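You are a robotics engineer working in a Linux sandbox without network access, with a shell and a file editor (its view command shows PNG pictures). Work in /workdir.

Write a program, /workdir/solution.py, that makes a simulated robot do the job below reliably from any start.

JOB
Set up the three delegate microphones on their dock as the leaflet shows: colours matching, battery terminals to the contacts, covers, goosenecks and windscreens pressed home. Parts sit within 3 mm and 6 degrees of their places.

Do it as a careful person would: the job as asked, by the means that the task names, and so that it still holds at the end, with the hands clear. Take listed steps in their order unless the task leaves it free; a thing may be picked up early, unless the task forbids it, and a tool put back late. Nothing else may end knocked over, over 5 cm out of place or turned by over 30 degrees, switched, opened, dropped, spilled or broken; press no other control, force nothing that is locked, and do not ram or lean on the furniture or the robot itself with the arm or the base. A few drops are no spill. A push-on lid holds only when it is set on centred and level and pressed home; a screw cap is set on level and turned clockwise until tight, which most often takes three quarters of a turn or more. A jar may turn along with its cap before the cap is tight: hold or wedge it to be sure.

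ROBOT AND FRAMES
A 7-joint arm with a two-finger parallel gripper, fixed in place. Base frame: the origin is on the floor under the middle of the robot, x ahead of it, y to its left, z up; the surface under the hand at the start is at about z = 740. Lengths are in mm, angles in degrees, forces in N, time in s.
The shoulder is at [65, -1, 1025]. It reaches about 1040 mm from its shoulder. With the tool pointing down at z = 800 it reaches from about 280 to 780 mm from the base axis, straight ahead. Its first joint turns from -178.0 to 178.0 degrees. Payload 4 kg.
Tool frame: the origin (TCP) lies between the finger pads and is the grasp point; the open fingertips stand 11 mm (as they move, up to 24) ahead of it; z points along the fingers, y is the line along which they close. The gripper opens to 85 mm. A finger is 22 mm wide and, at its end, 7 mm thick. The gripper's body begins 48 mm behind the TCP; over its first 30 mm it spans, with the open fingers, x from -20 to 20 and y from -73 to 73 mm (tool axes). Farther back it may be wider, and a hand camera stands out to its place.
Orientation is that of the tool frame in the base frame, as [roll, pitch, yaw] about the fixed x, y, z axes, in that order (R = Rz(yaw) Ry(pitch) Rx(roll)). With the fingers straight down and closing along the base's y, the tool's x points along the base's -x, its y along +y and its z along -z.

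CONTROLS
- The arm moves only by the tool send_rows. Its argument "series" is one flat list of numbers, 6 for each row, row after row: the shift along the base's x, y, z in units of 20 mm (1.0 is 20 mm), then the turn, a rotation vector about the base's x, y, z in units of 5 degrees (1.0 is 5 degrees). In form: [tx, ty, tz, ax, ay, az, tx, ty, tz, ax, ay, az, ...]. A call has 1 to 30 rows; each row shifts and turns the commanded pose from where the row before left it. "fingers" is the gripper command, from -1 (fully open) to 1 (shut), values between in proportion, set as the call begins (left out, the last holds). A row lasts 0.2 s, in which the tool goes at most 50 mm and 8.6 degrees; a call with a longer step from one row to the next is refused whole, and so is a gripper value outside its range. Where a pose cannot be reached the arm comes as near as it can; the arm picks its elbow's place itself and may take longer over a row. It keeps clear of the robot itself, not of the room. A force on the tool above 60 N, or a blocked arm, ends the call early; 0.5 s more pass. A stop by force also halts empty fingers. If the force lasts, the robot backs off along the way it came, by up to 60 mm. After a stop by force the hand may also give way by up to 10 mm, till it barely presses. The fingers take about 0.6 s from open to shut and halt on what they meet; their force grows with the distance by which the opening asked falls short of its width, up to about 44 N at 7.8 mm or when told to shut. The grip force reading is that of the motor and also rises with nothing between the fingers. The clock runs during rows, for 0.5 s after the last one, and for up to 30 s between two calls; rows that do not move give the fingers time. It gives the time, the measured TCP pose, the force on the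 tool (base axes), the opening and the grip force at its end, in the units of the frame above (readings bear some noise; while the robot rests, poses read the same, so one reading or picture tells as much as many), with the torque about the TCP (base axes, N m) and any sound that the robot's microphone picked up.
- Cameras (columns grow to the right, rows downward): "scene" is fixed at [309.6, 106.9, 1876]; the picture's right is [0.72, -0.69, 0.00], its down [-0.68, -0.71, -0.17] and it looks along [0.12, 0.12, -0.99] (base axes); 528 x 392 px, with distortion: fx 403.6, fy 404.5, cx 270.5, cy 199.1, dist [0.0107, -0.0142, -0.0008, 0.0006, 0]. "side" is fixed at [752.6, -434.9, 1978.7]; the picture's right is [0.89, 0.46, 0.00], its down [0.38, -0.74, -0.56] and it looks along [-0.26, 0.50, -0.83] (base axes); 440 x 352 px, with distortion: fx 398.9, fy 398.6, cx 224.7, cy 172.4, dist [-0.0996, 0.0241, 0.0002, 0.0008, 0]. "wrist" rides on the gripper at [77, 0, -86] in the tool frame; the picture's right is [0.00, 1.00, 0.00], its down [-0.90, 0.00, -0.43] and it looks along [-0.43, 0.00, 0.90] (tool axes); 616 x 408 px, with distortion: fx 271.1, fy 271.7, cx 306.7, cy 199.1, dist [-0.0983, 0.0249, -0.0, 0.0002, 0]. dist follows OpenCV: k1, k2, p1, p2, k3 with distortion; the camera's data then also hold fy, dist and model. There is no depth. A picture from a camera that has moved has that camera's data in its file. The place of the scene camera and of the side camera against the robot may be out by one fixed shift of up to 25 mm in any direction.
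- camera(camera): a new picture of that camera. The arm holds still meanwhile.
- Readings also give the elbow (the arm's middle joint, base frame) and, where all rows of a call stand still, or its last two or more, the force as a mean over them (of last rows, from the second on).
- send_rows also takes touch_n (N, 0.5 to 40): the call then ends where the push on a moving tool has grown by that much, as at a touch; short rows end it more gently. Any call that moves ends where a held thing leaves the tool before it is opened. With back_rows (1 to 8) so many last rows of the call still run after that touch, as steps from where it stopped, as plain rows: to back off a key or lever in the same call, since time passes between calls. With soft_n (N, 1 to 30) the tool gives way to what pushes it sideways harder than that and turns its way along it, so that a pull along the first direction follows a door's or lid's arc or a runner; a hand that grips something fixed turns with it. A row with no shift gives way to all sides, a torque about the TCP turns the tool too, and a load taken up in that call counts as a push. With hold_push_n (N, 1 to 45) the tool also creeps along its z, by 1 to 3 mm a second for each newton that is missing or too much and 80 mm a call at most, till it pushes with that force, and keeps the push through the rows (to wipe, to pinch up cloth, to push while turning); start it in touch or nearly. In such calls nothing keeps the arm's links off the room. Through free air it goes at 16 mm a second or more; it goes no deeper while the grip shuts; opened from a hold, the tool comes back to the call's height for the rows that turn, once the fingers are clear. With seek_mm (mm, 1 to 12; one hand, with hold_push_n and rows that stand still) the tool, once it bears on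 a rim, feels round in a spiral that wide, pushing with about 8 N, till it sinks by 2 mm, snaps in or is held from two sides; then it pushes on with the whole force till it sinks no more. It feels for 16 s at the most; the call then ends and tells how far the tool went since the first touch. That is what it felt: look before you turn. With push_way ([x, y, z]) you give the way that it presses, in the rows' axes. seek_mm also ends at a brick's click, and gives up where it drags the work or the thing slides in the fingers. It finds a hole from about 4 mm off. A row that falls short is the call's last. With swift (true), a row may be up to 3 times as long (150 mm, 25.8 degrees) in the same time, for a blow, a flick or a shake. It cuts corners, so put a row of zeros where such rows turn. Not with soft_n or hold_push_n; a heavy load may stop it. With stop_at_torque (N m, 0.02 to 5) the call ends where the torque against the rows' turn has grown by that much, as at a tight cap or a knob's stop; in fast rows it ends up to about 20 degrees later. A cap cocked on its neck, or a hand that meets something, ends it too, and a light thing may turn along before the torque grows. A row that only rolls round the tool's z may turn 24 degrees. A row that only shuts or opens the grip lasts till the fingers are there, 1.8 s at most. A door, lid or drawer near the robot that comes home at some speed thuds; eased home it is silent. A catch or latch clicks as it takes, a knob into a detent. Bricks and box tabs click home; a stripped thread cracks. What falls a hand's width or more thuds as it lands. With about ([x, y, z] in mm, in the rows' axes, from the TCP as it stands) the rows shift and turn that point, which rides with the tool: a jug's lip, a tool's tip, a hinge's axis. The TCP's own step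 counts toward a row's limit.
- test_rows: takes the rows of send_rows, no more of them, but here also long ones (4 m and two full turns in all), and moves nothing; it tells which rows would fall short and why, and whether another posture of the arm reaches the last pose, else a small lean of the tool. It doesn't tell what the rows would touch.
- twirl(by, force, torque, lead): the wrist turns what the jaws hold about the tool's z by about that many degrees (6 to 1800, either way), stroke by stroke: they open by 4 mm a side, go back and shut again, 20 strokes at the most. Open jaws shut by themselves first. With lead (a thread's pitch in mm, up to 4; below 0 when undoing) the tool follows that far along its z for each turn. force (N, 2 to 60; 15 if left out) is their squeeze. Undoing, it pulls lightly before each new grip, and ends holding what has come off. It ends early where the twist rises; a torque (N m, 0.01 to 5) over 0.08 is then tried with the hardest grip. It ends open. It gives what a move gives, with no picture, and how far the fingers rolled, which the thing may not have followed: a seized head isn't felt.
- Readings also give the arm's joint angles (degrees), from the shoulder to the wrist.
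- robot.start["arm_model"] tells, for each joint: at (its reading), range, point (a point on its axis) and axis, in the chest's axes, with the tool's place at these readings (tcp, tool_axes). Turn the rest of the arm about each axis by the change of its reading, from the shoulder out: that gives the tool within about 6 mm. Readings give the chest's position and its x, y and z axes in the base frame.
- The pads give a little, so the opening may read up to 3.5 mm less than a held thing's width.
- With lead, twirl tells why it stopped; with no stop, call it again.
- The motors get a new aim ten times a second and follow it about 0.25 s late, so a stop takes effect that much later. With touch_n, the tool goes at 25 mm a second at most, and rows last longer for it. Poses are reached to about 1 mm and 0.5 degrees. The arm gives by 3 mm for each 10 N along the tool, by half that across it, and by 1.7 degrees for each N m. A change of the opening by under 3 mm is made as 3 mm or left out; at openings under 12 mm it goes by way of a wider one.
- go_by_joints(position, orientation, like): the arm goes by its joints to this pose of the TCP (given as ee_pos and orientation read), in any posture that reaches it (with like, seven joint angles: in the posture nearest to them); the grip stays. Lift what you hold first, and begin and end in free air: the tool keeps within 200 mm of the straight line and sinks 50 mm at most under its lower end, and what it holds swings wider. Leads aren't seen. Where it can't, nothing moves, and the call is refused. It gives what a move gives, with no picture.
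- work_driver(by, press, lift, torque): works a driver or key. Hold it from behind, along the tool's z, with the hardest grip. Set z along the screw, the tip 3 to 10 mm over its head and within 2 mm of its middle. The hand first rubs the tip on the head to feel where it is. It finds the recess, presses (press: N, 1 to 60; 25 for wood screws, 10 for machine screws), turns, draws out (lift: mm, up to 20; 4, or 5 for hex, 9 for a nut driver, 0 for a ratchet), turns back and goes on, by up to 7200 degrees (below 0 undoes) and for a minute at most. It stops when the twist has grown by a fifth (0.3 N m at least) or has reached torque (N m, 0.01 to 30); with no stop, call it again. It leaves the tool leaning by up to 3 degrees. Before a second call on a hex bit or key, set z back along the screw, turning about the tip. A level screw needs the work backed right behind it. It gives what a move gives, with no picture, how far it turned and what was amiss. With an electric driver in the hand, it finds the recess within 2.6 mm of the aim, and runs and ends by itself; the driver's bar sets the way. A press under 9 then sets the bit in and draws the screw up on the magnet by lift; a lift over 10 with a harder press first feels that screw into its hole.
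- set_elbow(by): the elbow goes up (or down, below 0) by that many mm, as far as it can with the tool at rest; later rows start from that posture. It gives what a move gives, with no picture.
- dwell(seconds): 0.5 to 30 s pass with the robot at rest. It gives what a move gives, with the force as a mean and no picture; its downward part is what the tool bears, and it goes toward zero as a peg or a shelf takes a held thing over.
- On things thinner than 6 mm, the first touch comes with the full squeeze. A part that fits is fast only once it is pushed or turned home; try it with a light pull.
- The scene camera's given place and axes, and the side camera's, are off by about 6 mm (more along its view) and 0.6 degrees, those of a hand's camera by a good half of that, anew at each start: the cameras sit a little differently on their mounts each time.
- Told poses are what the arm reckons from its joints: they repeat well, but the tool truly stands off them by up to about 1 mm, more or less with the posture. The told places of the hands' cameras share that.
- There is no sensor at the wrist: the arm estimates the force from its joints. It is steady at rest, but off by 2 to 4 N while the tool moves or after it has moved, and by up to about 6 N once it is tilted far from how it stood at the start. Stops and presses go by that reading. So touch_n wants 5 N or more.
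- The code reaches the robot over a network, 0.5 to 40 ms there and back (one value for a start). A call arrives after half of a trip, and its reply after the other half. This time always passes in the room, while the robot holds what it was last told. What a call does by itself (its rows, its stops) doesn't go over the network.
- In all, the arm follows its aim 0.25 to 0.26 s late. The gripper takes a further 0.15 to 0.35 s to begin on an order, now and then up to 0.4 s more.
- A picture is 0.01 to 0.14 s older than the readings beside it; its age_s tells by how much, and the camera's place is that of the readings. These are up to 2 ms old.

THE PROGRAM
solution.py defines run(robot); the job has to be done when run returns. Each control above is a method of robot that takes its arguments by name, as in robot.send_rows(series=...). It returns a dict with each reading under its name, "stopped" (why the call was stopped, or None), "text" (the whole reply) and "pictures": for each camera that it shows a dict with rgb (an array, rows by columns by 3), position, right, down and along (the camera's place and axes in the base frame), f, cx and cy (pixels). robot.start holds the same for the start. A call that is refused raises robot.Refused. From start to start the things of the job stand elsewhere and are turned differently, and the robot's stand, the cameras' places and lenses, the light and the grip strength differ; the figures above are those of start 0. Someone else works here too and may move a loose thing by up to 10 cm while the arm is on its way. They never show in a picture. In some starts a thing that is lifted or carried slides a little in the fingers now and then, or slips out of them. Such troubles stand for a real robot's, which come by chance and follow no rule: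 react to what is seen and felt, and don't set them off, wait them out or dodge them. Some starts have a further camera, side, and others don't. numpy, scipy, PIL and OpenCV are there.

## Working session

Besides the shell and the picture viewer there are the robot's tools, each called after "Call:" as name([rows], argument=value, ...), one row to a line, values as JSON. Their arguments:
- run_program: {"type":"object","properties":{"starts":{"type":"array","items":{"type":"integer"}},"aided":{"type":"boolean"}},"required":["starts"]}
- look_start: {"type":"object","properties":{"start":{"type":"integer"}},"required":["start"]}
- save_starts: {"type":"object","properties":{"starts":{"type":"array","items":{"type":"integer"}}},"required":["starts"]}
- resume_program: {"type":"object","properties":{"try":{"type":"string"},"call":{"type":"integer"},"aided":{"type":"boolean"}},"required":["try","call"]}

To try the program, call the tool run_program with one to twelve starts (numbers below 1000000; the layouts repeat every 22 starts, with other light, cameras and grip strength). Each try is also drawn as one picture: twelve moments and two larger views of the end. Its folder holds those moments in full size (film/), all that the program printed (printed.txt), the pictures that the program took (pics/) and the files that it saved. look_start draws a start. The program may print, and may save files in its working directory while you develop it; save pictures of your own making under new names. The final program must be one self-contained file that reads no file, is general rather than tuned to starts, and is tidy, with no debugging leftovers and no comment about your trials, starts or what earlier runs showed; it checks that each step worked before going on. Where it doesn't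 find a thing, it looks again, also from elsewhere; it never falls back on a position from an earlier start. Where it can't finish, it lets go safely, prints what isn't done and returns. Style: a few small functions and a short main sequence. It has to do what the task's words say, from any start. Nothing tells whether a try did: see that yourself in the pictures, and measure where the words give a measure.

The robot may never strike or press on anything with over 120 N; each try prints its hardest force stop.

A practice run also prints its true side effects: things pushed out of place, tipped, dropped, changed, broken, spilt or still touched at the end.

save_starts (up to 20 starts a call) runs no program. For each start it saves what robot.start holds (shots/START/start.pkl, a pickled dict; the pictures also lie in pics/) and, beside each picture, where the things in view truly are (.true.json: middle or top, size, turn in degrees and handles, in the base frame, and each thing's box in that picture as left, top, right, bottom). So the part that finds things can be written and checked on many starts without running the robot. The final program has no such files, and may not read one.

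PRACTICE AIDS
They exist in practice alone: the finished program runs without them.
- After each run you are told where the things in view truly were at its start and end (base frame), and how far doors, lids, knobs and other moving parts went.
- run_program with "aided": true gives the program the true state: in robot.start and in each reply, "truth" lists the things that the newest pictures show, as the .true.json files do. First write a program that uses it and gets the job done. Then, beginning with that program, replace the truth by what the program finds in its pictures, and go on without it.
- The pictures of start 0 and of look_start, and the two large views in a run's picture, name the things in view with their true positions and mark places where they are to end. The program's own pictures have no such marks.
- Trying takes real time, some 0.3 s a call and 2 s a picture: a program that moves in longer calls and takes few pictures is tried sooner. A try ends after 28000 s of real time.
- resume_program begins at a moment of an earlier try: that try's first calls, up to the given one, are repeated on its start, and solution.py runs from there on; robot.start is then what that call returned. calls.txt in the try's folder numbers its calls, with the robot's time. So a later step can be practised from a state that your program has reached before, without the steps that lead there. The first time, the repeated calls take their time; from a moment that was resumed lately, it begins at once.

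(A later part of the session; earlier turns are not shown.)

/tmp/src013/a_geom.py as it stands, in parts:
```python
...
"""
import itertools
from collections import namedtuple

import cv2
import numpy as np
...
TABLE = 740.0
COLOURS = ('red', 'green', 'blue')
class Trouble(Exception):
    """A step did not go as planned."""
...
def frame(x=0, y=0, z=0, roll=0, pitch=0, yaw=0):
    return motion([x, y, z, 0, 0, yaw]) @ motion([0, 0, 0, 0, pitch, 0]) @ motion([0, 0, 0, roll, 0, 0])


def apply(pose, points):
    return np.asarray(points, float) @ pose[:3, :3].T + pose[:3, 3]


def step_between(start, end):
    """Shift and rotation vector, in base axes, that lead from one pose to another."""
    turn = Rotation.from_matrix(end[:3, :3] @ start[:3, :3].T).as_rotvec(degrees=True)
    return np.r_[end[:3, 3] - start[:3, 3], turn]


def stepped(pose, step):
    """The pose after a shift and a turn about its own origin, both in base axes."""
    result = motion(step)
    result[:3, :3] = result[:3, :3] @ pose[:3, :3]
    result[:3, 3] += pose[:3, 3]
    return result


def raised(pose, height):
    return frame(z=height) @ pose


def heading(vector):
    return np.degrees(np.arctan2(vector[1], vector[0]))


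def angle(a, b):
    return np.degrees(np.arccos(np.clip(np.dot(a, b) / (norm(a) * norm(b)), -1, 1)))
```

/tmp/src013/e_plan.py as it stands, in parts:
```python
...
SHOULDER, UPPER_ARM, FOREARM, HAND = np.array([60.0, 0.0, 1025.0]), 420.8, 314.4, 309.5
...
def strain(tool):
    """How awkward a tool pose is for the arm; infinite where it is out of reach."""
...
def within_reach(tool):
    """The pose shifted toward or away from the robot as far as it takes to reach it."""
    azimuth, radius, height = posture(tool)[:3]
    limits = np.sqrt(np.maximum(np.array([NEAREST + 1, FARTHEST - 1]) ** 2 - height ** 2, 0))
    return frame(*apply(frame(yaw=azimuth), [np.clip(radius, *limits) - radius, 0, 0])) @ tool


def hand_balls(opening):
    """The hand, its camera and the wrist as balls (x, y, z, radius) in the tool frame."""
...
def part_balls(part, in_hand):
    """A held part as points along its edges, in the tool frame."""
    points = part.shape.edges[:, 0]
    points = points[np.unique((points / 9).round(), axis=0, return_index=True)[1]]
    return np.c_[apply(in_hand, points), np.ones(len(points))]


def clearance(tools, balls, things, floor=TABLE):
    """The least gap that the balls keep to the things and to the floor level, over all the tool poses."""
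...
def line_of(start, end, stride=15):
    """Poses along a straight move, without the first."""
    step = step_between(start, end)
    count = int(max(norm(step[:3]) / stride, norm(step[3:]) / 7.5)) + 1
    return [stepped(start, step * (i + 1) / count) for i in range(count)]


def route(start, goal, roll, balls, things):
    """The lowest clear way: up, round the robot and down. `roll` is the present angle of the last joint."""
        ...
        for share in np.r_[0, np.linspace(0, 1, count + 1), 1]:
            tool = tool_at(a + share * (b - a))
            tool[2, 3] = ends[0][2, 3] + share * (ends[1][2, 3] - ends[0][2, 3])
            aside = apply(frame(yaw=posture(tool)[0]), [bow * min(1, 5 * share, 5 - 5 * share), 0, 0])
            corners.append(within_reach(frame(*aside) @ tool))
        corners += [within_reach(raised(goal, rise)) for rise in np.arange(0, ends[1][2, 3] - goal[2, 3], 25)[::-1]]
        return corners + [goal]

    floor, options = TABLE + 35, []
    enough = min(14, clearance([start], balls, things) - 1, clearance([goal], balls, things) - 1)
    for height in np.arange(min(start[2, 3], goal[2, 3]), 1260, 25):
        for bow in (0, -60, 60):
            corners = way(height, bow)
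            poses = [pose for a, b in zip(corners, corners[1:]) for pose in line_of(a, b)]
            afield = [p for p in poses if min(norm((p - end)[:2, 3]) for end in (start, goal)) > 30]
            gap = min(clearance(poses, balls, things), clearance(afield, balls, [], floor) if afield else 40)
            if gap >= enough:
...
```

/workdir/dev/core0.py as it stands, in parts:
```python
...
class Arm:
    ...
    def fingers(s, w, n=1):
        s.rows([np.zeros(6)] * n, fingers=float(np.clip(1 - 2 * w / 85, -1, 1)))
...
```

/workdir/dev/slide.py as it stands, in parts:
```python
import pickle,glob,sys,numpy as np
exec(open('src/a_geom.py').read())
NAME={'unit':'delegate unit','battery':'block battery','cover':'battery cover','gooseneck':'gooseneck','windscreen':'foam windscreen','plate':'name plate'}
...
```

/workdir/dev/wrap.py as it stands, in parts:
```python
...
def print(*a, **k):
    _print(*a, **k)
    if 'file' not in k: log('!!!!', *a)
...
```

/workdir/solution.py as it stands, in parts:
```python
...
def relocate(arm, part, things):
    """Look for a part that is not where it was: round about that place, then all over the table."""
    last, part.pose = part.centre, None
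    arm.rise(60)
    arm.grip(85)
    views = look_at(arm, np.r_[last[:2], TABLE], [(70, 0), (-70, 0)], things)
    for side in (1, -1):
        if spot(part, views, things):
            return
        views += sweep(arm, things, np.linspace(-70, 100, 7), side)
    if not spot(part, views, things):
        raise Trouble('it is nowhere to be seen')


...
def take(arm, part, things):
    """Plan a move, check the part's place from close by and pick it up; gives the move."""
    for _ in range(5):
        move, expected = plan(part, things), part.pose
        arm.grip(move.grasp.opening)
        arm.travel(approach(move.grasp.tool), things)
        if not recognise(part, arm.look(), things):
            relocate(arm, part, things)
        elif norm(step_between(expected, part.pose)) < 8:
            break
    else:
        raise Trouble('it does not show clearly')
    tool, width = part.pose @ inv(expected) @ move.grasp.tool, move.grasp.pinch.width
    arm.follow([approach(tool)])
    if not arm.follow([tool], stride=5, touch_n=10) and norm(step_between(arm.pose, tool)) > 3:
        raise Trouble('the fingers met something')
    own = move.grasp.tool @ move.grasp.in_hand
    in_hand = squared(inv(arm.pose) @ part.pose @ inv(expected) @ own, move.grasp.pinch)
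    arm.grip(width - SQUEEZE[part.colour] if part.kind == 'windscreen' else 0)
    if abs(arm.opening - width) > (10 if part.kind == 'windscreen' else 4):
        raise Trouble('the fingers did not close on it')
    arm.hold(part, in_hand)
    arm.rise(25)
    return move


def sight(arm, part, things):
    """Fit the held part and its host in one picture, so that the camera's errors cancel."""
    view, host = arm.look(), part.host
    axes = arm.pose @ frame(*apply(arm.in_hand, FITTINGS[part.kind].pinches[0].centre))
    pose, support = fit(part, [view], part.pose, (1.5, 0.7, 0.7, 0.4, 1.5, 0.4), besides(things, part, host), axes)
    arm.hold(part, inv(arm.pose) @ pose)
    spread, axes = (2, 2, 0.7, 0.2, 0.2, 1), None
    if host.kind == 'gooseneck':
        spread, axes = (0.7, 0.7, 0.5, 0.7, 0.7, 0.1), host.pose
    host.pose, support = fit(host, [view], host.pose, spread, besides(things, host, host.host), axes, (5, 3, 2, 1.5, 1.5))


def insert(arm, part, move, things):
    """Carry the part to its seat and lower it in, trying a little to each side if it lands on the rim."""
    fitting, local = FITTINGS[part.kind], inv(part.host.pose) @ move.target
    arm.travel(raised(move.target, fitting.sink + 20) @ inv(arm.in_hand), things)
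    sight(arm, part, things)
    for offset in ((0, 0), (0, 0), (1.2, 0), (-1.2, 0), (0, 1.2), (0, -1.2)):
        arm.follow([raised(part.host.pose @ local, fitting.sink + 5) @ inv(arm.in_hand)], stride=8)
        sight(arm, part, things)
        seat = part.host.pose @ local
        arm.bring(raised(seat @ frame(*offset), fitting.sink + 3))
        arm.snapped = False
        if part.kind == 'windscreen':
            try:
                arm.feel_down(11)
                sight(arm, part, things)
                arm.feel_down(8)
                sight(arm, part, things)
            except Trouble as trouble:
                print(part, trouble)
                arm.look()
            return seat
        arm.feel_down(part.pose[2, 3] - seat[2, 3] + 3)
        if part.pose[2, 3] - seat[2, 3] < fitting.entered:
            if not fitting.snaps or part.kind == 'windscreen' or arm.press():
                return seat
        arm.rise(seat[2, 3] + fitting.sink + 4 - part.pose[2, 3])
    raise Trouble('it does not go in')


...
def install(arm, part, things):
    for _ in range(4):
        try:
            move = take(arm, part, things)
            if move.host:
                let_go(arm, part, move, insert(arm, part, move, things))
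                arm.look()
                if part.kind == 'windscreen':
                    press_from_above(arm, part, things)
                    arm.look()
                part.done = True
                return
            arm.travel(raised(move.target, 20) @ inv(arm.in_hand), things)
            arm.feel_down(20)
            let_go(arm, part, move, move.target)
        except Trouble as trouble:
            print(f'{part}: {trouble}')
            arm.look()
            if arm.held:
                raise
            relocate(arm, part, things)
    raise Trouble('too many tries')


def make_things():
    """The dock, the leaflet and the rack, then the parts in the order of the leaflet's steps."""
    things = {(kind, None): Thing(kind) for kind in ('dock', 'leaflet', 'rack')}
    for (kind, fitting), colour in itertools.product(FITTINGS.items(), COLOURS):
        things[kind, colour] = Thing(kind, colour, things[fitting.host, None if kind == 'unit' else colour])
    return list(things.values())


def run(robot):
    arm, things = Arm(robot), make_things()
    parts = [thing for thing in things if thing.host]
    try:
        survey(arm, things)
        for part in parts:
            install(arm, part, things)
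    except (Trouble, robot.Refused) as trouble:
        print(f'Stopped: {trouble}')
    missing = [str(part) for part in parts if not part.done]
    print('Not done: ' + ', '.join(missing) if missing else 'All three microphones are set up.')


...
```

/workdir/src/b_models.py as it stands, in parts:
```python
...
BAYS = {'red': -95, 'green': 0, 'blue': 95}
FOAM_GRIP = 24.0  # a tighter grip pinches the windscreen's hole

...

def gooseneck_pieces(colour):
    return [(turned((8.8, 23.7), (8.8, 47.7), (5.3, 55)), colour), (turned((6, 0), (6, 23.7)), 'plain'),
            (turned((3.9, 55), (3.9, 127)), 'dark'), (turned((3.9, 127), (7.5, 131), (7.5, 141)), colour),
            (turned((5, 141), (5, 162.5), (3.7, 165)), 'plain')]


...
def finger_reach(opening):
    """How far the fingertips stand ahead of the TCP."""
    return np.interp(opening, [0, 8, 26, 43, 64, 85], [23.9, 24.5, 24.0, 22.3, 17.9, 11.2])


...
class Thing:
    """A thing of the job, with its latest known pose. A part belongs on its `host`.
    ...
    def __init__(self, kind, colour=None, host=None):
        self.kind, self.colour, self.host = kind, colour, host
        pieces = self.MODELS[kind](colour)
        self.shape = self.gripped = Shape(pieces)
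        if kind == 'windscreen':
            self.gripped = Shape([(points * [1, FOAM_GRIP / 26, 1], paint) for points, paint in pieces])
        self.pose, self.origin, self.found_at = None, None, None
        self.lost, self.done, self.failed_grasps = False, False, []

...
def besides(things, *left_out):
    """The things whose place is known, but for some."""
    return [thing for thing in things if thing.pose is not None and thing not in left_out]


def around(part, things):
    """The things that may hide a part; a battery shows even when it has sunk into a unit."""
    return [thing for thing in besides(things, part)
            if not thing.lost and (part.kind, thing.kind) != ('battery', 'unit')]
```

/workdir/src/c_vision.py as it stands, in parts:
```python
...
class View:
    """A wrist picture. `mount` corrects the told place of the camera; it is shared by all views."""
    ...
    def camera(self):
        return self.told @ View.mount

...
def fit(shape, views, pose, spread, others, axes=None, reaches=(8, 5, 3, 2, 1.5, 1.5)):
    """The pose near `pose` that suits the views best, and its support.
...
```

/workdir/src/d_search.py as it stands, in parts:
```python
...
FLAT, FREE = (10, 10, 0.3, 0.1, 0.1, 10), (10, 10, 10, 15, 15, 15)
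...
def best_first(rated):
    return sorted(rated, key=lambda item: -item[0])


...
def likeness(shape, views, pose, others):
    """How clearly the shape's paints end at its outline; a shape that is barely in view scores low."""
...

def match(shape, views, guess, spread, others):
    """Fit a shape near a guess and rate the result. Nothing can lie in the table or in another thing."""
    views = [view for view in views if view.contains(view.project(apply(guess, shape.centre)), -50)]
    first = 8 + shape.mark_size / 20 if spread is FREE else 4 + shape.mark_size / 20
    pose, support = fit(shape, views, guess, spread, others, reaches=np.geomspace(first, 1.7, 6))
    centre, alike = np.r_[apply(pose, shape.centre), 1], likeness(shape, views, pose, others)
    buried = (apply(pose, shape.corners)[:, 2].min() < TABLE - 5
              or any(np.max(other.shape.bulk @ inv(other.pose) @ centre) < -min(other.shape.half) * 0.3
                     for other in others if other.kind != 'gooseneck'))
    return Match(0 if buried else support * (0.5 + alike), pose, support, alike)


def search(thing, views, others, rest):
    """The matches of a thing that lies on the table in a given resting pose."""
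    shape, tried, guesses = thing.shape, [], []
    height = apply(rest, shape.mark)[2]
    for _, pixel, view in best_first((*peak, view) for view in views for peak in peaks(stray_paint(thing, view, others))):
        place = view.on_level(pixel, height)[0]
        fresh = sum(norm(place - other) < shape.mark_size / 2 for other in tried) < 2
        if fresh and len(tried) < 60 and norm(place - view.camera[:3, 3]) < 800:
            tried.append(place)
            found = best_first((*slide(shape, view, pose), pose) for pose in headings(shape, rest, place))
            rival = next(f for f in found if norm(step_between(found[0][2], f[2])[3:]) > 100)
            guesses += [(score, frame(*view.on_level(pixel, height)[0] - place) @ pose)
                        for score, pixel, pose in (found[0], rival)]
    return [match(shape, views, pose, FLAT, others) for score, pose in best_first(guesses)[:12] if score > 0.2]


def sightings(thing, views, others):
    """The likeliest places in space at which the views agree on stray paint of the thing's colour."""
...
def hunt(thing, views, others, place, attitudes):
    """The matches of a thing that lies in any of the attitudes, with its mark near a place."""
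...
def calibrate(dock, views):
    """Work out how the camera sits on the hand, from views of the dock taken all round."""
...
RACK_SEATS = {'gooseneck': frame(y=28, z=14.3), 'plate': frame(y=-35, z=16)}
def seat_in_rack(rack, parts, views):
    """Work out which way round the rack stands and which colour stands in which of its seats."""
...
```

```bash
cd /workdir && python - <<'E'
def sub(f,a,b):
    s=open(f).read(); assert s.count(a)==1,(f,a,s.count(a)); open(f,'w').write(s.replace(a,b))
f='src/d_search.py'
sub(f,'''def match(shape, views, guess, spread, others):''','''def match(shape, views, guess, spread, others, reach=8):''')
sub(f,'''    first = 8 + shape.mark_size / 20 if spread is FREE else 4 + shape.mark_size / 20
    pose, support = fit(shape, views, guess, spread, others, reaches=np.geomspace(first, 1.7, 6))
''','''    pose, support = fit(shape, views, guess, spread, others, reaches=np.geomspace(reach + shape.mark_size / 20, 1.7, 6))
''')
sub(f,"[match(shape, views, pose, FLAT, others) for score","[match(shape, views, pose, FLAT, others, 4) for score")
sub('src/b_models.py',"self.lost, self.done, self.failed_grasps = False, False, []","self.lost, self.done, self.failed_grasps, self.insertions = False, False, [], 0")
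sub('src/a_geom.py',"import itertools\n","import itertools\n")
sub('src/a_geom.py',"from collections import namedtuple\n","from collections import namedtuple\nfrom contextlib import suppress\n")
sub('src/e_plan.py',"floor, options = TABLE + 35, []","floor, options = TABLE + 38, []")
E
cat > src/f_grasp.py <<'E'


# ---------------------------------------------------------------- grasps

# A pinch closes along an axis of the part, about `centre`. The fingertips go below that by the first of
# `depths` that there is room for. A `final` pinch leaves the part free to go into its seat.
Pinch = namedtuple('Pinch', 'axis width centre depths final')
# A part sits at `seat` on its host, `sink` below the rim, and is past the rim once it is within `entered` of there.
# `spins` are the turns about z that look the same. `rests` are the (roll, pitch) at which it may be put down:
# the usual one, then those that serve to turn it over.
Fitting = namedtuple('Fitting', 'host seat sink entered snaps spins rests pinches')
ROUND = range(0, 360, 20)
FITTINGS = {
    'unit': Fitting('dock', frame(0, 4.5, 13.5), 9.5, 4, False, [0], [(0, 0), (90, 0), (-90, 0), (0, 45), (0, -45)], [
        Pinch(0, 58, (0, 2, 18), (4, -3), True), Pinch(2, 35.7, (0, 2, 18), (0, -10), False),
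        Pinch(0, 58, (0, 30, 18), (4, -3), False), Pinch(0, 58, (0, -30, 18), (4, -3), False)]),
    'battery': Fitting('unit', frame(0, 2, 14.2), 21.5, 17, False, [0], [(0, 0), (0, 90), (0, -90)], [
        Pinch(0, 26.4, (0, -1, 8.8), (1.5,), True), Pinch(1, 48, (0, 0, 8.8), (5, 0), False),
        *(Pinch(axis, width, (0, y, 8.8), (4, -2), False) for axis, width in ((0, 26.4), (2, 17.6)) for y in (-16, -2, 12))]),
    'cover': Fitting('unit', frame(0, 2, 32), 4, 6, True, [0, 180], [(0, 0), (0, 55), (0, -55), (55, 0), (-55, 0)], [
        Pinch(0, 8, (0, 0, 9), (3.8,), True), Pinch(0, 50, (0, 0, 1.8), (8, 3), False),
        Pinch(1, 61, (0, 0, 1.8), (8, 3), False), Pinch(2, 3.5, (19, 0, 1.8), (6,), False),
        Pinch(2, 3.5, (-19, 0, 1.8), (6,), False), Pinch(2, 3.5, (0, 25, 1.8), (5,), False),
        Pinch(2, 3.5, (0, -25, 1.8), (5,), False)]),
    'gooseneck': Fitting('unit', frame(0, 52, 21), 16, 12, True, ROUND, [(0, 90)], [
        Pinch(1, 9.7, (0, 0, 153), (10.5, 4), True), Pinch(1, 7.8, (0, 0, 110), (6, 3), False),
        Pinch(1, 7.8, (0, 0, 72), (6, 3), False), Pinch(1, 17.6, (0, 0, 36), (6, 2), False)]),
    'windscreen': Fitting('gooseneck', frame(z=141), 24, 14, True, ROUND, [(0, 90), (0, 0)], [
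        Pinch(1, 26, (0, 0, 18.5), (10.5, 5), True), Pinch(2, 37, (0, 0, 18.5), (9, 4), False)]),
    'plate': Fitting('unit', frame(0, -60.2, 22.2), 13.5, 10, False, [0, 180], [(90, 0), (-90, 0)], [
        Pinch(1, 3, (0, 0, 32), (12, 2), True), Pinch(0, 48, (0, 0, 32), (6, 2), True),
        Pinch(0, 48, (0, 0, 14), (6, 2), False), Pinch(2, 44.2, (0, 0, 22), (6, 2), False),
        Pinch(1, 3, (0, 0, 10), (10, 2), False)]),
}
TILTS = (0, 10, -10, 20, -20, 32, -32, 45, -45, 57, -57, 68, -68)
Grasp = namedtuple('Grasp', 'cost pinch opening tool in_hand')
Move = namedtuple('Move', 'cost grasp target host')
NO_MOVE = Move(np.inf, None, None, None)


def seats(part):
    """The poses at which a part is home. A plate that comes out of the rack keeps facing forward."""
    fitting = FITTINGS[part.kind]
    bay = frame(x=BAYS[part.colour] if part.kind == 'unit' else 0)
    spins = [0] if part.kind == 'plate' and part.origin is None else fitting.spins
    return [part.host.pose @ bay @ fitting.seat @ frame(yaw=spin) for spin in spins]


def seat_under(part):
    """The seat that the part has entered, if any."""
    for seat in seats(part):
        step = step_between(seat, part.pose)
        if norm(step[:2]) < 3 and abs(step[2]) < FITTINGS[part.kind].entered and norm(step[3:5]) < 6 and abs(step[5]) < 11:
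            return seat
    return None


def resting(thing, roll=0, pitch=0):
    """The pose of a thing that lies on the table, with its centre over the origin."""
    pose = frame(roll=roll, pitch=pitch)
    x, y, _ = apply(pose, thing.shape.centre)
    return frame(-x, -y, TABLE - apply(pose, thing.shape.corners)[:, 2].min()) @ pose


def attitudes(part):
    """Leans that, with every heading, cover all the ways in which a part may lie."""
    if FITTINGS[part.kind].spins is ROUND:
        return [frame(pitch=pitch) for pitch in np.arange(0, 181, 7.5 if part.kind == 'gooseneck' else 15)]
    return [frame(roll=roll, pitch=pitch) for pitch in range(-90, 91, 30)
            for roll in (range(0, 360, 30) if abs(pitch) < 90 else [0])]


def spun(part, pose):
    """The poses that a round part may be said to have; when it lies, its y axis is level."""
    if FITTINGS[part.kind].spins is not ROUND:
        return [pose]
    if abs(pose[2, 2]) > 0.9:
        return [pose @ frame(yaw=spin) for spin in ROUND[:len(ROUND) // 2]]
    return [pose @ frame(yaw=heading(-pose[2, :2]))]


def squared(in_hand, pinch):
    """The pose in the hand once the closing pads have lined the part up and centred it."""
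    axis = in_hand[:3, pinch.axis] * np.sign(in_hand[1, pinch.axis])
    centre = apply(in_hand, pinch.centre)
    turn = np.degrees(np.cross(axis, [0, 1, 0]))
    return stepped(frame(*centre), [0, -centre[1], 0, *turn]) @ frame(*-centre) @ in_hand


def approach(tool):
    """Where the hand waits and looks before it goes down to a grasp."""
    return within_reach(raised(tool @ frame(z=-20), 45))


def tilted(upright, pinch, tilt, depth, room):
    """A tool pose tilted about the line of the pinch, and how far the fingertips then reach past its centre.

    Where there is little room below, the part is taken with the lowest corner of the pads.
    """
    sine, cosine = abs(np.sin(np.radians(tilt))), np.cos(np.radians(tilt))
    edge = 11 if depth < room or room > 22 * sine else room / (2 * sine)
    ahead = (min(depth, room) - edge * sine) / cosine
    tool = upright @ frame(pitch=tilt) @ frame(x=np.sign(tilt) * (11 - edge), z=ahead - finger_reach(pinch.width))
    return tool, ahead


def fitted(part, pose, pinch, tool, things):
    """The opening with which the hand can come down to a grasp and its cost, or None if there is no room."""
    floor = apply(pose, part.shape.corners)[:, 2].min()
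    below = [thing for thing in things if apply(thing.pose, thing.shape.corners)[:, 2].max() < floor + 3]
    shut = hand_balls(pinch.width)
    if (clearance([tool], shut, below) < -1.5 or clearance([tool], shut[shut[:, 2] < -30], below) < 3
            or clearance([part.pose @ inv(pose) @ tool], shut[shut[:, 2] < -30], [part], -np.inf) < 2):
        return None
    for play in (20, 10):
        opening = min(85, pinch.width + play)
        gap = clearance(line_of(approach(tool), tool, 8), hand_balls(opening), besides(things, *below), -np.inf)
        if gap > 1.5:
            return opening, max(0, 12 - gap) / 6 + (20 - play) / 10
    return None


def grasps(part, pose, pinch, things):
    """The ways to pinch the part at a pose that are within reach and leave room for the fingers."""
    floor = apply(pose, part.shape.corners)[:, 2].min()
    for own, flip, tilt in itertools.product(spun(part, pose), (1, -1), TILTS):
        across, centre = flip * own[:3, pinch.axis], apply(own, pinch.centre)
        if abs(across[2]) > 0.75:
            continue
        upright = frame(*centre, roll=180 - np.degrees(np.arcsin(across[2])), yaw=heading(across) + 90)
        for depth in pinch.depths:
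            tool, ahead = tilted(upright, pinch, tilt, depth, centre[2] - floor - 0.5)
            cost = (max(strain(tool), strain(raised(tool, 25))) + abs(tilt) / 20 + 4 * abs(across[2])
                    + max(0, -ahead) / 2 + (pinch.depths[0] - depth) / 4
                    + 5 * sum(norm(step_between(tool, failed)) < 25 for failed in part.failed_grasps))
            if cost < np.inf and ahead > -9 and (room := fitted(part, own, pinch, tool, things)):
                yield Grasp(cost + room[1], pinch, room[0], tool, squared(inv(tool) @ own, pinch))
                break


def moves(part, choices, targets, things, host=None):
    """The grasps among the choices that also serve to put the part down at a target, roughly the best first."""
    sink, options, ready = FITTINGS[part.kind].sink if host else 0, [], []
    for grasp, target in itertools.product(choices, targets):
        tool = target @ inv(grasp.in_hand)
        lean = angle(tool[:3, 2], [0, 0, -1])
        if lean > 105 or (host and lean > 35 and part.kind in ('unit', 'battery', 'cover')):
            continue
        cost = grasp.cost + max(strain(tool), strain(raised(tool, sink + 20))) + lean / 30
        if host and part.kind == 'windscreen' and tool[2, 0] > 0:
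            cost += 4  # from above, the windscreen would hide the microphone from the camera
        if cost < np.inf:
            options.append(Move(cost, grasp, target, host))
    for move in sorted(options, key=lambda move: move.cost):
        while ready and ready[0].cost <= move.cost:
            yield ready.pop(0)
        tool, balls = move.target @ inv(move.grasp.in_hand), hand_balls(move.grasp.pinch.width + 8)
        if clearance([tool], balls, []) < -1.5 or clearance([tool], balls[balls[:, 2] < -30], []) < 3:
            continue
        gap = min(clearance(line_of(raised(tool, sink + 50), tool), balls, besides(things, host), -np.inf),
                  clearance([raised(tool, sink + 6)], balls, [host] if host else [], -np.inf) + 6)
        if gap > 2:
            ready = sorted(ready + [move._replace(cost=move.cost + max(0, 15 - gap) / 5)], key=lambda move: move.cost)
    yield from ready


def free_spots(part, things):
    """A few handy places with room for the part, within the area in which things were found lying."""
    area = ConvexHull([thing.found_at[:2] for thing in things]).equations
    ball, others, rated = np.array([[0, 0, TABLE + 10, norm(part.shape.half)]]), besides(things, part), []
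    for spot in np.mgrid[-200:800:25, -800:800:25].reshape(2, -1).T:
        inside = -np.max(area[:, :2] @ spot + area[:, 2])
        if inside > 0 and (room := clearance([frame(*spot)], ball, others, -np.inf)) > -0.3 * ball[0, 3]:
            awkward = abs(norm(spot - SHOULDER[:2]) - 480) / 6
            rated.append((room - awkward - max(0, ball[0, 3] + 20 - inside), spot))
    spots = []
    for _, spot in best_first(rated):
        if all(norm(spot - other) > 100 for other in spots):
            spots.append(spot)
    return spots[:4]


def stages(part, things):
    """Poses at which the part could be put down on the table."""
    poses = [frame(*spot, yaw=yaw) @ resting(part, *rest) for spot in free_spots(part, things)
             for yaw in range(0, 360, 30) for rest in FITTINGS[part.kind].rests]
    balls = part_balls(part, np.eye(4))
    return [pose for pose in poses if clearance([pose], balls, besides(things, part), -np.inf) > 12]


def plan(part, things):
    """How to get the part to its seat or, if that is too awkward, to a place from which it is easier."""
    others, pinches = besides(things, part), FITTINGS[part.kind].pinches

    def direct(pose):
        choices = [grasp for pinch in pinches if pinch.final for grasp in grasps(part, pose, pinch, others)]
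        return next(moves(part, choices, seats(part), others, part.host), NO_MOVE)

    best, seen = direct(part.pose), set()
    if best.cost > 8:
        choices = [grasp for pinch in pinches for grasp in grasps(part, part.pose, pinch, others)]
        for move in moves(part, sorted(choices, key=lambda grasp: grasp.cost)[:60], stages(part, things), others):
            if move.cost + 6 > best.cost:
                break
            if id(move.target) not in seen:
                seen.add(id(move.target))
                onward = min(direct(move.target).cost, 20 + angle(move.target[:3, 2], [0, 0, 1]) / 9)
                best = min(best, move._replace(cost=move.cost + onward + 2), key=lambda option: option.cost)
    if best is NO_MOVE:
        raise Trouble('there is no way to take it')
    return best
E
cat > src/g_arm.py <<'E'


# ---------------------------------------------------------------- the arm

class Arm:
    """Moves along poses, grips, listens and looks. `held` is the part in the fingers, at the pose `in_hand`."""

    def __init__(self, robot):
        self.robot, self.state = robot, robot.start
        self.held, self.in_hand, self.snapped = None, None, False

    @property
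    def pose(self):
        return frame(*self.state['ee_pos'], *self.state['orientation'])

    @property
    def opening(self):
        return self.state['gripper_width']

    def hold(self, part, in_hand):
        self.held, self.in_hand, part.pose = part, in_hand, self.pose @ in_hand

    def send(self, steps, **options):
        """Run rows of shifts and turns; False if they were stopped."""
        series = np.array(steps) / [20, 20, 20, 5, 5, 5]
        self.state = self.robot.send_rows(series=series.ravel().tolist(), **options)
        self.snapped |= 'snap' in str(self.state.get('heard'))
        if self.held:
            self.hold(self.held, self.in_hand)
            if self.opening < 1:
                self.held = None
            if not self.held or 'left the tool' in str(self.state['stopped']):
                raise Trouble('it slipped in the fingers')
        return not self.state['stopped']

    def follow(self, poses, stride=36, **options):
        """Move through the poses, in rows of a given length; False if something stopped the move."""
        steps = []
        for start, end in zip([self.pose] + poses, poses):
            step = step_between(start, end)
            count = int(max(norm(step[:3]) / stride, norm(step[3:]) / 7.5)) + 1
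            steps += [step / count] * count
        return all(self.send(steps[first:first + 30], **options) for first in range(0, len(steps), 30))

    def rise(self, height):
        self.follow([within_reach(raised(self.pose, height))], stride=15)

    def travel(self, goal, things):
        """Go to a pose by a way that keeps the hand and its load clear of the things."""
        balls = hand_balls(self.opening)
        if self.held:
            balls = np.r_[balls, part_balls(self.held, self.in_hand)]
        for _ in range(3):
            way = route(self.pose, goal, -self.state['joint angles'][6], balls, besides(things, self.held))
            if not self.follow(way) or norm(self.state['force']) > 22:
                raise Trouble('the hand met something on its way')
            if abs(self.state['joint angles'][2]) > 35:
                self.state = self.robot.set_elbow(by=200)
            if norm(step_between(self.pose, goal)) < 3:
                return
        raise Trouble('a place is out of reach')

    def bring(self, pose):
        """Lower the held part to a pose, and again till it is there, for the joints stick a little."""
        tool = pose @ inv(self.in_hand)
        for _ in range(5):
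            miss = step_between(self.held.pose, pose)
            if norm(miss[:2]) < 0.35 and abs(miss[2]) < 1.5 and norm(miss[3:]) < 0.7:
                return
            if norm(miss[3:]) < 0.7:
                tool = frame(*miss[:3]) @ self.pose
            self.follow([raised(tool, 6), raised(tool, 6), tool], stride=8)

    def feel_down(self, depth):
        """Go down gently; True if that ended in a touch."""
        return not self.follow([raised(self.pose, -depth)], stride=1.5 if depth < 40 else 4, touch_n=8)

    def press(self):
        """Push down harder and harder till a snap is heard, then ease off."""
        aim = self.pose[2, 3]
        for _ in range(24):
            if self.snapped or self.state['force'][2] > 49:
                break
            aim -= 1.8
            if not self.send([[0, 0, -0.9, 0, 0, 0]] * 2):
                aim = self.pose[2, 3]
                break
        self.send([[0, 0, max(0, self.pose[2, 3] - aim - 1) / 4, 0, 0, 0]] * 4)
        return self.snapped

    def grip(self, opening):
        self.send([np.zeros(6)], fingers=float(np.clip(1 - 2 * opening / 85, -1, 1)))

    def grip_lightly(self, opening):
        """Close on foam; the fingers stop a little off at times, and then they try again."""
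        for _ in range(4):
            self.grip(opening)
            if abs(self.opening - opening) < 0.7:
                return
            self.grip(opening + 8)
        self.grip(opening)

    def release(self, play):
        """Open the fingers a little and draw them back."""
        self.held = None
        self.grip(self.opening + play)
        back = within_reach(self.pose @ frame(z=-25))
        self.follow([back, within_reach(raised(back, 40))], stride=15)

    def look(self):
        return View(self.robot.camera(camera='wrist')['pictures']['wrist'], self.pose, self.opening)
E
cat > src/h_survey.py <<'E'


# ---------------------------------------------------------------- looking about

EYE, SIGHT = np.array([77, 0, -86]), np.array([-0.43, 0, 0.9])
FAIR_LIKENESS = {'leaflet': 0.15, 'windscreen': 0.5}


def sweep(arm, things, azimuths, side):
    """Pictures of the table from high up, with the camera to one side of the hand."""
    if heading(arm.pose[:3, 3] - SHOULDER) > np.mean(azimuths):
        azimuths = azimuths[::-1]
    views = []
    for azimuth in azimuths:
        place = frame(*SHOULDER[:2], yaw=azimuth) @ frame(460, 0, 1130, roll=180, yaw=90 * side)
        arm.travel(place @ frame(pitch=15), things)
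        views.append(arm.look())
    return views


def look_at(arm, point, things, distance):
    """Pictures of a point from three sides."""
    views = []
    for twist, tilt in sorted([(110, 0), (0, 20), (-110, 0)], reverse=bool(arm.state['joint angles'][6] > 0)):
        facing = frame(*point, roll=180, yaw=heading(point - SHOULDER) + twist) @ frame(pitch=tilt)
        for away in range(distance, 600, 30):
            tool = within_reach(facing @ frame(*-(EYE + away * SIGHT)))
            if clearance([tool], hand_balls(85), besides(things)) > 35:
                break
        arm.travel(tool, things)
        views.append(arm.look())
    return views


def spot(thing, views, things):
    """Find a thing that lies on the table in its usual way; True if it shows clearly."""
    rest = resting(thing, *FITTINGS[thing.kind].rests[0]) if thing.host else resting(thing)
    rated = [(found.likeness * (0.6 + 0.4 * found.support), found.pose)
             for found in search(thing, views, besides(things, thing), rest) if found.score]
    for score, pose in best_first(rated)[:1]:
        if score > FAIR_LIKENESS.get(thing.kind, 0.25):
            thing.pose = pose
    return thing.pose is not None


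def survey(arm, things):
    """Find everything, with more pictures if need be, and calibrate the camera on the dock."""
    dock, rack = things[0], things[2]
    racked = [thing for thing in things if thing.kind in RACK_SEATS]
    arm.grip(85)
    arm.rise(max(0, 1130 - arm.pose[2, 3]))
    side, views = np.sign(arm.state['joint angles'][6] or 1), []
    for azimuths in (np.linspace(-55, 85, 6), np.linspace(-90, 120, 8), np.linspace(-75, 105, 7)):
        views += sweep(arm, things, azimuths, side)
        side = -side
        if dock.pose is None and spot(dock, views, things):
            close = look_at(arm, dock.centre + [0, 0, 60], things, 280)
            views += close
            if calibrate(dock, close) < 0.6:
                View.mount, dock.pose = np.eye(4), None
        if dock.pose is not None:
            for thing in things:
                if thing.pose is None and thing not in racked and spot(thing, views, things) and thing is rack:
                    seat_in_rack(rack, racked, views)
        if len(besides(things)) == len(things):
            for thing in things:
                thing.found_at = thing.centre
            return
    raise Trouble('not found: ' + ', '.join(str(thing) for thing in things if thing.pose is None))


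def recognise(part, views, things):
    """Refine the pose of a part from close by; False if it isn't there any more."""
    guesses = [part.pose]
    if part.kind == 'windscreen' and abs(part.pose[2, 2]) < 0.5:
        guesses.append(frame(*part.centre, yaw=180) @ frame(*-part.centre) @ part.pose)
    found = best_first(match(part.shape, views, guess, FLAT, around(part, things), 7) for guess in guesses)[0]
    if found.support > 0.55:
        part.pose = found.pose
    return found.support > 0.55


def convincing(found):
    return found.score > 0.45 and found.support > 0.55


def candidates(part, views, things):
    """All matches of a part that may lie anywhere and anyhow, the best first."""
    others, fitting, seat = around(part, things), FITTINGS[part.kind], seats(part)[0]
    found = [flat._replace(score=1.1 * flat.score) for flat in search(part, views, others, resting(part, *fitting.rests[0]))]
    found += [match(part.shape, views, guess, FREE, others)
              for guess in (part.pose, part.origin, seat, raised(seat, fitting.sink / 2)) if guess is not None]
    for place in sightings(part, views, others):
        found += hunt(part, views, others, place, attitudes(part))
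        if max(f.score for f in found) > 0.9:
            break
    if part.kind in ('cover', 'plate') and not any(map(convincing, found)):  # it may lie on its own colour
        for place in apply(part.host.pose, [(0, y, 42) for y in (-55, -20, 15, 50)]):
            found += hunt(part, views, others, place, attitudes(part))
    return best_first(found)


def relocate(arm, part, things):
    """Look for a part where it was last, then wherever it seems to show, then all over the table."""
    lead, visited, sides = part.centre, [], [1, -1]
    while len(visited) < 7 and (lead is not None or sides):
        if lead is None:
            views = sweep(arm, things, np.linspace(-70, 100, 8), sides.pop())
        else:
            visited.append(lead)
            views = look_at(arm, np.r_[lead[:2], TABLE + 30], things, 250 + int(1.5 * norm(part.shape.half)))
        found = [f for f in candidates(part, views, things) if f.score > 0.25]
        places = [apply(f.pose, part.shape.centre) for f in found]
        if found and convincing(found[0]) and lead is not None and norm((places[0] - lead)[:2]) < 90:
            part.pose, part.lost = found[0].pose, False
            check_neighbours(part, views, things)
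            return True
        lead = next((place for place in places if all(norm((place - old)[:2]) > 60 for old in visited)), None)
    return False


def check_neighbours(part, views, things):
    """Find again the loose parts near a part, for they may have been pushed."""
    for other in besides(things, part):
        if other.host and not other.done and norm(other.centre - part.centre) < 130 and not recognise(other, views, things):
            found = candidates(other, views, things)[0]
            if convincing(found):
                other.pose = found.pose
E
cat > src/i_job.py <<'E'


# ---------------------------------------------------------------- the job

OFFSETS = [(0, 0), (0, 0), (1.2, 0), (-1.2, 0), (0, 1.2), (0, -1.2), (2.4, 0), (-2.4, 0)]


def take(arm, part, things, sure):
    """Plan a move, check the part's place from close by and pick it up; gives the move."""
    for _ in range(4):
        move, expected = plan(part, things), part.pose
        arm.grip(move.grasp.opening)
        arm.travel(approach(move.grasp.tool), things)
        if not recognise(part, [arm.look()], things) and not sure:
            raise Trouble('it is not where it was')
        if norm(step_between(expected, part.pose)) < 8:
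            break
    else:
        raise Trouble('it does not show clearly')
    tool, pinch = part.pose @ inv(expected) @ move.grasp.tool, move.grasp.pinch
    part.origin = tool @ move.grasp.in_hand
    part.failed_grasps.append(tool)
    arm.follow([approach(tool)])
    if not arm.follow([tool], stride=5, touch_n=10) and norm(step_between(arm.pose, tool)) > 3:
        raise Trouble('the fingers met something')
    in_hand = squared(inv(arm.pose) @ part.origin, pinch)
    if part.kind == 'windscreen':
        arm.grip_lightly(pinch.width - 26 + FOAM_GRIP)
    else:
        arm.grip(0)
    if abs(arm.opening - pinch.width) > 4 or arm.opening < 1:
        raise Trouble('the fingers did not close on it')
    part.failed_grasps.pop()
    arm.hold(part, in_hand)
    arm.rise(25)
    return move


def check_grip(arm, view, things):
    """Fit the held part anew, for it may have slid or swung between the pads; False if it does not show there."""
    part, pads, rated = arm.held, arm.pose @ frame(z=14), []
    others = besides(things, part, part.host)
    downs = [[0, 0, -1]]
    if part.kind == 'windscreen':
        downs += [[0, 0, 1], -part.pose[:3, :3] @ part.origin[2, :3]]
    changes = ([(0, np.eye(4))] + [(0.04, frame(*sag * np.array(down))) for down in downs for sag in (3, 6, 9)]
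               + [(0.15, pads @ frame(pitch=swing) @ inv(pads)) for swing in (-15, -9, -4, 4, 9, 15)])
    for doubt, change in changes:
        guess = change @ part.pose
        pose, support = fit(part.gripped, [view], guess, (0.9, 0.6, 1, 0.4, 1, 0.4), others, pads, (6, 4, 3, 2, 1.5, 1.5))
        moved = np.abs(step_between(np.eye(4), inv(pads) @ pose @ inv(guess) @ pads))
        doubt += 0.05 * moved[0] + 0.02 * moved[4]
        rated.append((support + 0.5 * likeness(part.gripped, [view], pose, others) - doubt, support, pose))
    _, support, pose = best_first(rated)[0]
    if support > 0.33:
        arm.hold(part, inv(arm.pose) @ pose)
    return support > 0.33


def sight(arm, things):
    """Fit the held part and its host in one picture, so that the camera's errors cancel."""
    view, host = arm.look(), arm.held.host
    if not check_grip(arm, view, things):
        raise Trouble('it does not show in the fingers')
    spread, axes = (2, 2, 0.7, 0.2, 0.2, 1), None
    if host.kind == 'gooseneck':
        spread, axes = (0.7, 0.7, 0.5, 0.7, 0.7, 0.1), host.pose
    host.pose, _ = fit(host.shape, [view], host.pose, spread, besides(things, host, host.host), axes, (5, 3, 2, 1.5, 1.5))


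def slip_on(arm, part, things):
    """Lower a windscreen over its microphone. It is held so lightly that only a picture tells if it was pushed back."""
    for _ in range(2):
        expected = part.pose[2, 3] - 9.5
        with suppress(Trouble):
            arm.feel_down(9.5)
        if not check_grip(arm, arm.look(), things):
            raise Trouble('it was pushed out of the fingers')
        if part.pose[2, 3] > expected + 3:
            return


def insert(arm, part, move, things):
    """Carry the part to its seat and lower it in, trying a little to each side if it lands on the rim."""
    fitting, local = FITTINGS[part.kind], inv(part.host.pose) @ move.target
    arm.travel(raised(move.target, fitting.sink + 20) @ inv(arm.in_hand), things)
    sight(arm, things)
    for _ in range(2 if part.kind == 'windscreen' else 6):
        arm.follow([raised(part.host.pose @ local, fitting.sink + 6) @ inv(arm.in_hand)], stride=8)
        sight(arm, things)
        seat = part.host.pose @ local
        arm.bring(raised(seat @ frame(*OFFSETS[part.insertions % len(OFFSETS)]), fitting.sink + 3))
        part.insertions += 1
        if part.kind == 'windscreen':
            slip_on(arm, part, things)
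        else:
            arm.feel_down(part.pose[2, 3] - seat[2, 3] + 3)
        if part.pose[2, 3] - seat[2, 3] < fitting.entered:
            if not fitting.snaps or part.kind == 'windscreen' or arm.press():
                arm.release(5 if part.kind == 'battery' else 11)
                part.pose = seat
                return
        arm.rise(seat[2, 3] + fitting.sink + 5 - part.pose[2, 3])
    raise Trouble('it does not go in')


def put_down(arm, pose, things):
    part = arm.held
    arm.travel(raised(pose, 22) @ inv(arm.in_hand), things)
    arm.feel_down(21 if part.kind == 'windscreen' else 24)
    arm.release(11)
    part.pose = pose


def free_hand(arm, things):
    """Put back what the fingers may still hold, and draw the hand clear."""
    if arm.held and arm.held.kind == 'windscreen' and not check_grip(arm, arm.look(), things):
        arm.held = None
    if arm.held:
        arm.rise(20)
        put_down(arm, arm.held.origin, things)
    else:
        arm.release(11)
    arm.grip(85)


def press_from_above(arm, part, things):
    """Press on the top of a seated part with the shut fingers; gives how far it then stands over its seat."""
    top = apply(part.pose, [0, 0, 2 * part.shape.half[2]])
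    arm.grip(0)
    tools = [frame(*top, roll=180, yaw=heading(top - SHOULDER) + twist) @ frame(z=-finger_reach(0))
             for twist in range(-150, 151, 15)]
    tool = min(tools, key=lambda tool: strain(tool) + norm(step_between(arm.pose, tool)[3:]) / 200
               - clearance([tool], hand_balls(0), besides(things, part, part.host, part.host.host)) / 5)
    arm.travel(raised(tool, 30), things)
    arm.feel_down(34)
    if FITTINGS[part.kind].snaps and arm.pose[2, 3] > tool[2, 3] - 3:
        arm.press()
    height = arm.pose[2, 3] - tool[2, 3]
    arm.rise(45)
    return height


def is_home(arm, part, things):
    """Make sure of a part that has entered its seat: by its snap, by its height or, for a unit, by a picture."""
    if part.kind == 'unit':
        found = match(part.shape, [arm.look()], part.pose, (1.5,) * 6, around(part, things), 1)
        return found.support > 0.65 and norm(step_between(part.pose, found.pose)) < 3
    return arm.snapped or abs(press_from_above(arm, part, things)) < 2.5 or arm.snapped


def install(arm, part, things):
    """Get a part home; after any trouble, find it again and go on from where it lies."""
    tried_seat = False
    for _ in range(14):
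        try:
            sure, arm.snapped = part.lost, False
            if part.lost:
                free_hand(arm, things)
                if not relocate(arm, part, things):
                    raise Trouble('it is nowhere to be seen') if part.insertions < 0 else LookupError
            seat = None if tried_seat else seat_under(part)
            tried_seat = seat is not None
            if tried_seat:
                part.pose = seat
            elif (move := take(arm, part, things, sure)).host:
                insert(arm, part, move, things)
            else:
                put_down(arm, move.target, things)
                continue
            if not is_home(arm, part, things):
                raise Trouble('it is not home')
            part.done = True
            return
        except Trouble as trouble:
            print(f'{part}: {trouble}')
            part.lost = True
    raise Trouble(f'{part} would not go home')


def make_things():
    """The dock, the leaflet and the rack, then the parts in the order of the leaflet's steps."""
    things = {(kind, None): Thing(kind) for kind in ('dock', 'leaflet', 'rack')}
    for (kind, fitting), colour in itertools.product(FITTINGS.items(), COLOURS):
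        things[kind, colour] = Thing(kind, colour, things[fitting.host, None if kind == 'unit' else colour])
    return list(things.values())


def run(robot):
    arm, things = Arm(robot), make_things()
    parts = [thing for thing in things if thing.host]
    try:
        survey(arm, things)
        for part in parts:
            install(arm, part, things)
    except (Trouble, robot.Refused) as trouble:
        print(f'Stopped: {trouble}')
        with suppress(Trouble, robot.Refused):
            free_hand(arm, things)
    arm.rise(max(0, 1050 - arm.pose[2, 3]))
    missing = [str(part) for part in parts if not part.done]
    print('Not done: ' + ', '.join(missing) if missing else 'All three microphones are set up.')
E
python - <<'E'
def sub(f,a,b):
    s=open(f).read(); assert s.count(a)==1,(f,a,s.count(a)); open(f,'w').write(s.replace(a,b))
f='/workdir/src/i_job.py'
sub(f,"""                    raise Trouble('it is nowhere to be seen') if part.insertions < 0 else LookupError
""","""                    break
""")
sub(f,"""    raise Trouble(f'{part} would not go home')""","""    raise Trouble(f'{part} could not be found or fitted')""")
E
export OMP_NUM_THREADS=1 OPENBLAS_NUM_THREADS=1; (python dev/t7.py 0 1 2 3 4 5 6 7 8 9 10 > /tmp/o1 2>&1 &  python dev/t7.py 11 12 13 14 15 16 17 18 19 20 21 > /tmp/o2 2>&1; wait); cat /tmp/o1 /tmp/o2
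```

```text
0: un ba co go wi 8[20/20]STAGE pl strain 99 t6
1: un ba co go wi pl strain 3 t5
2: un ba co go wi 6[10/100] pl strain 3 t7
3: un ba co go wi pl strain 1 t6
4: un ba co go wi pl strain 3 t5
5: un ba co go wi 7[0/90] pl strain 3 t7
6: un ba co go wi pl strain 3 t5
7: un ba co go wi 7[0/90] 6[0/90] pl strain 6 t6
8: un ba co go wi 5[0/90] pl strain 4 t6
9: un ba co go wi 13[45/45]STAGE 7[0/90] pl strain 3 t6
10: un ba co go wi pl strain 99 t6
11: un ba co go wi 6[10/80] 6[0/90] pl strain 2 t7
12: un ba co go wi pl strain 3 t8
13: un ba co go wi pl strain 2 t4
14: un 4[20/20]STAGE ba co go wi pl strain 2 t6
15: un ba co go wi pl strain 3 t5
16: un ba co go wi 8[10/10]STAGE pl strain 2 t7
17: un ba co go wi pl strain 3 t6
18: un ba co go wi 6[10/100] pl strain 2 t7
19: un ba co go wi 7[10/100] pl strain 99 t7
20: un ba co go wi 5[0/90] pl strain 3 t5
21: un ba co go wi pl strain 3 t5
```

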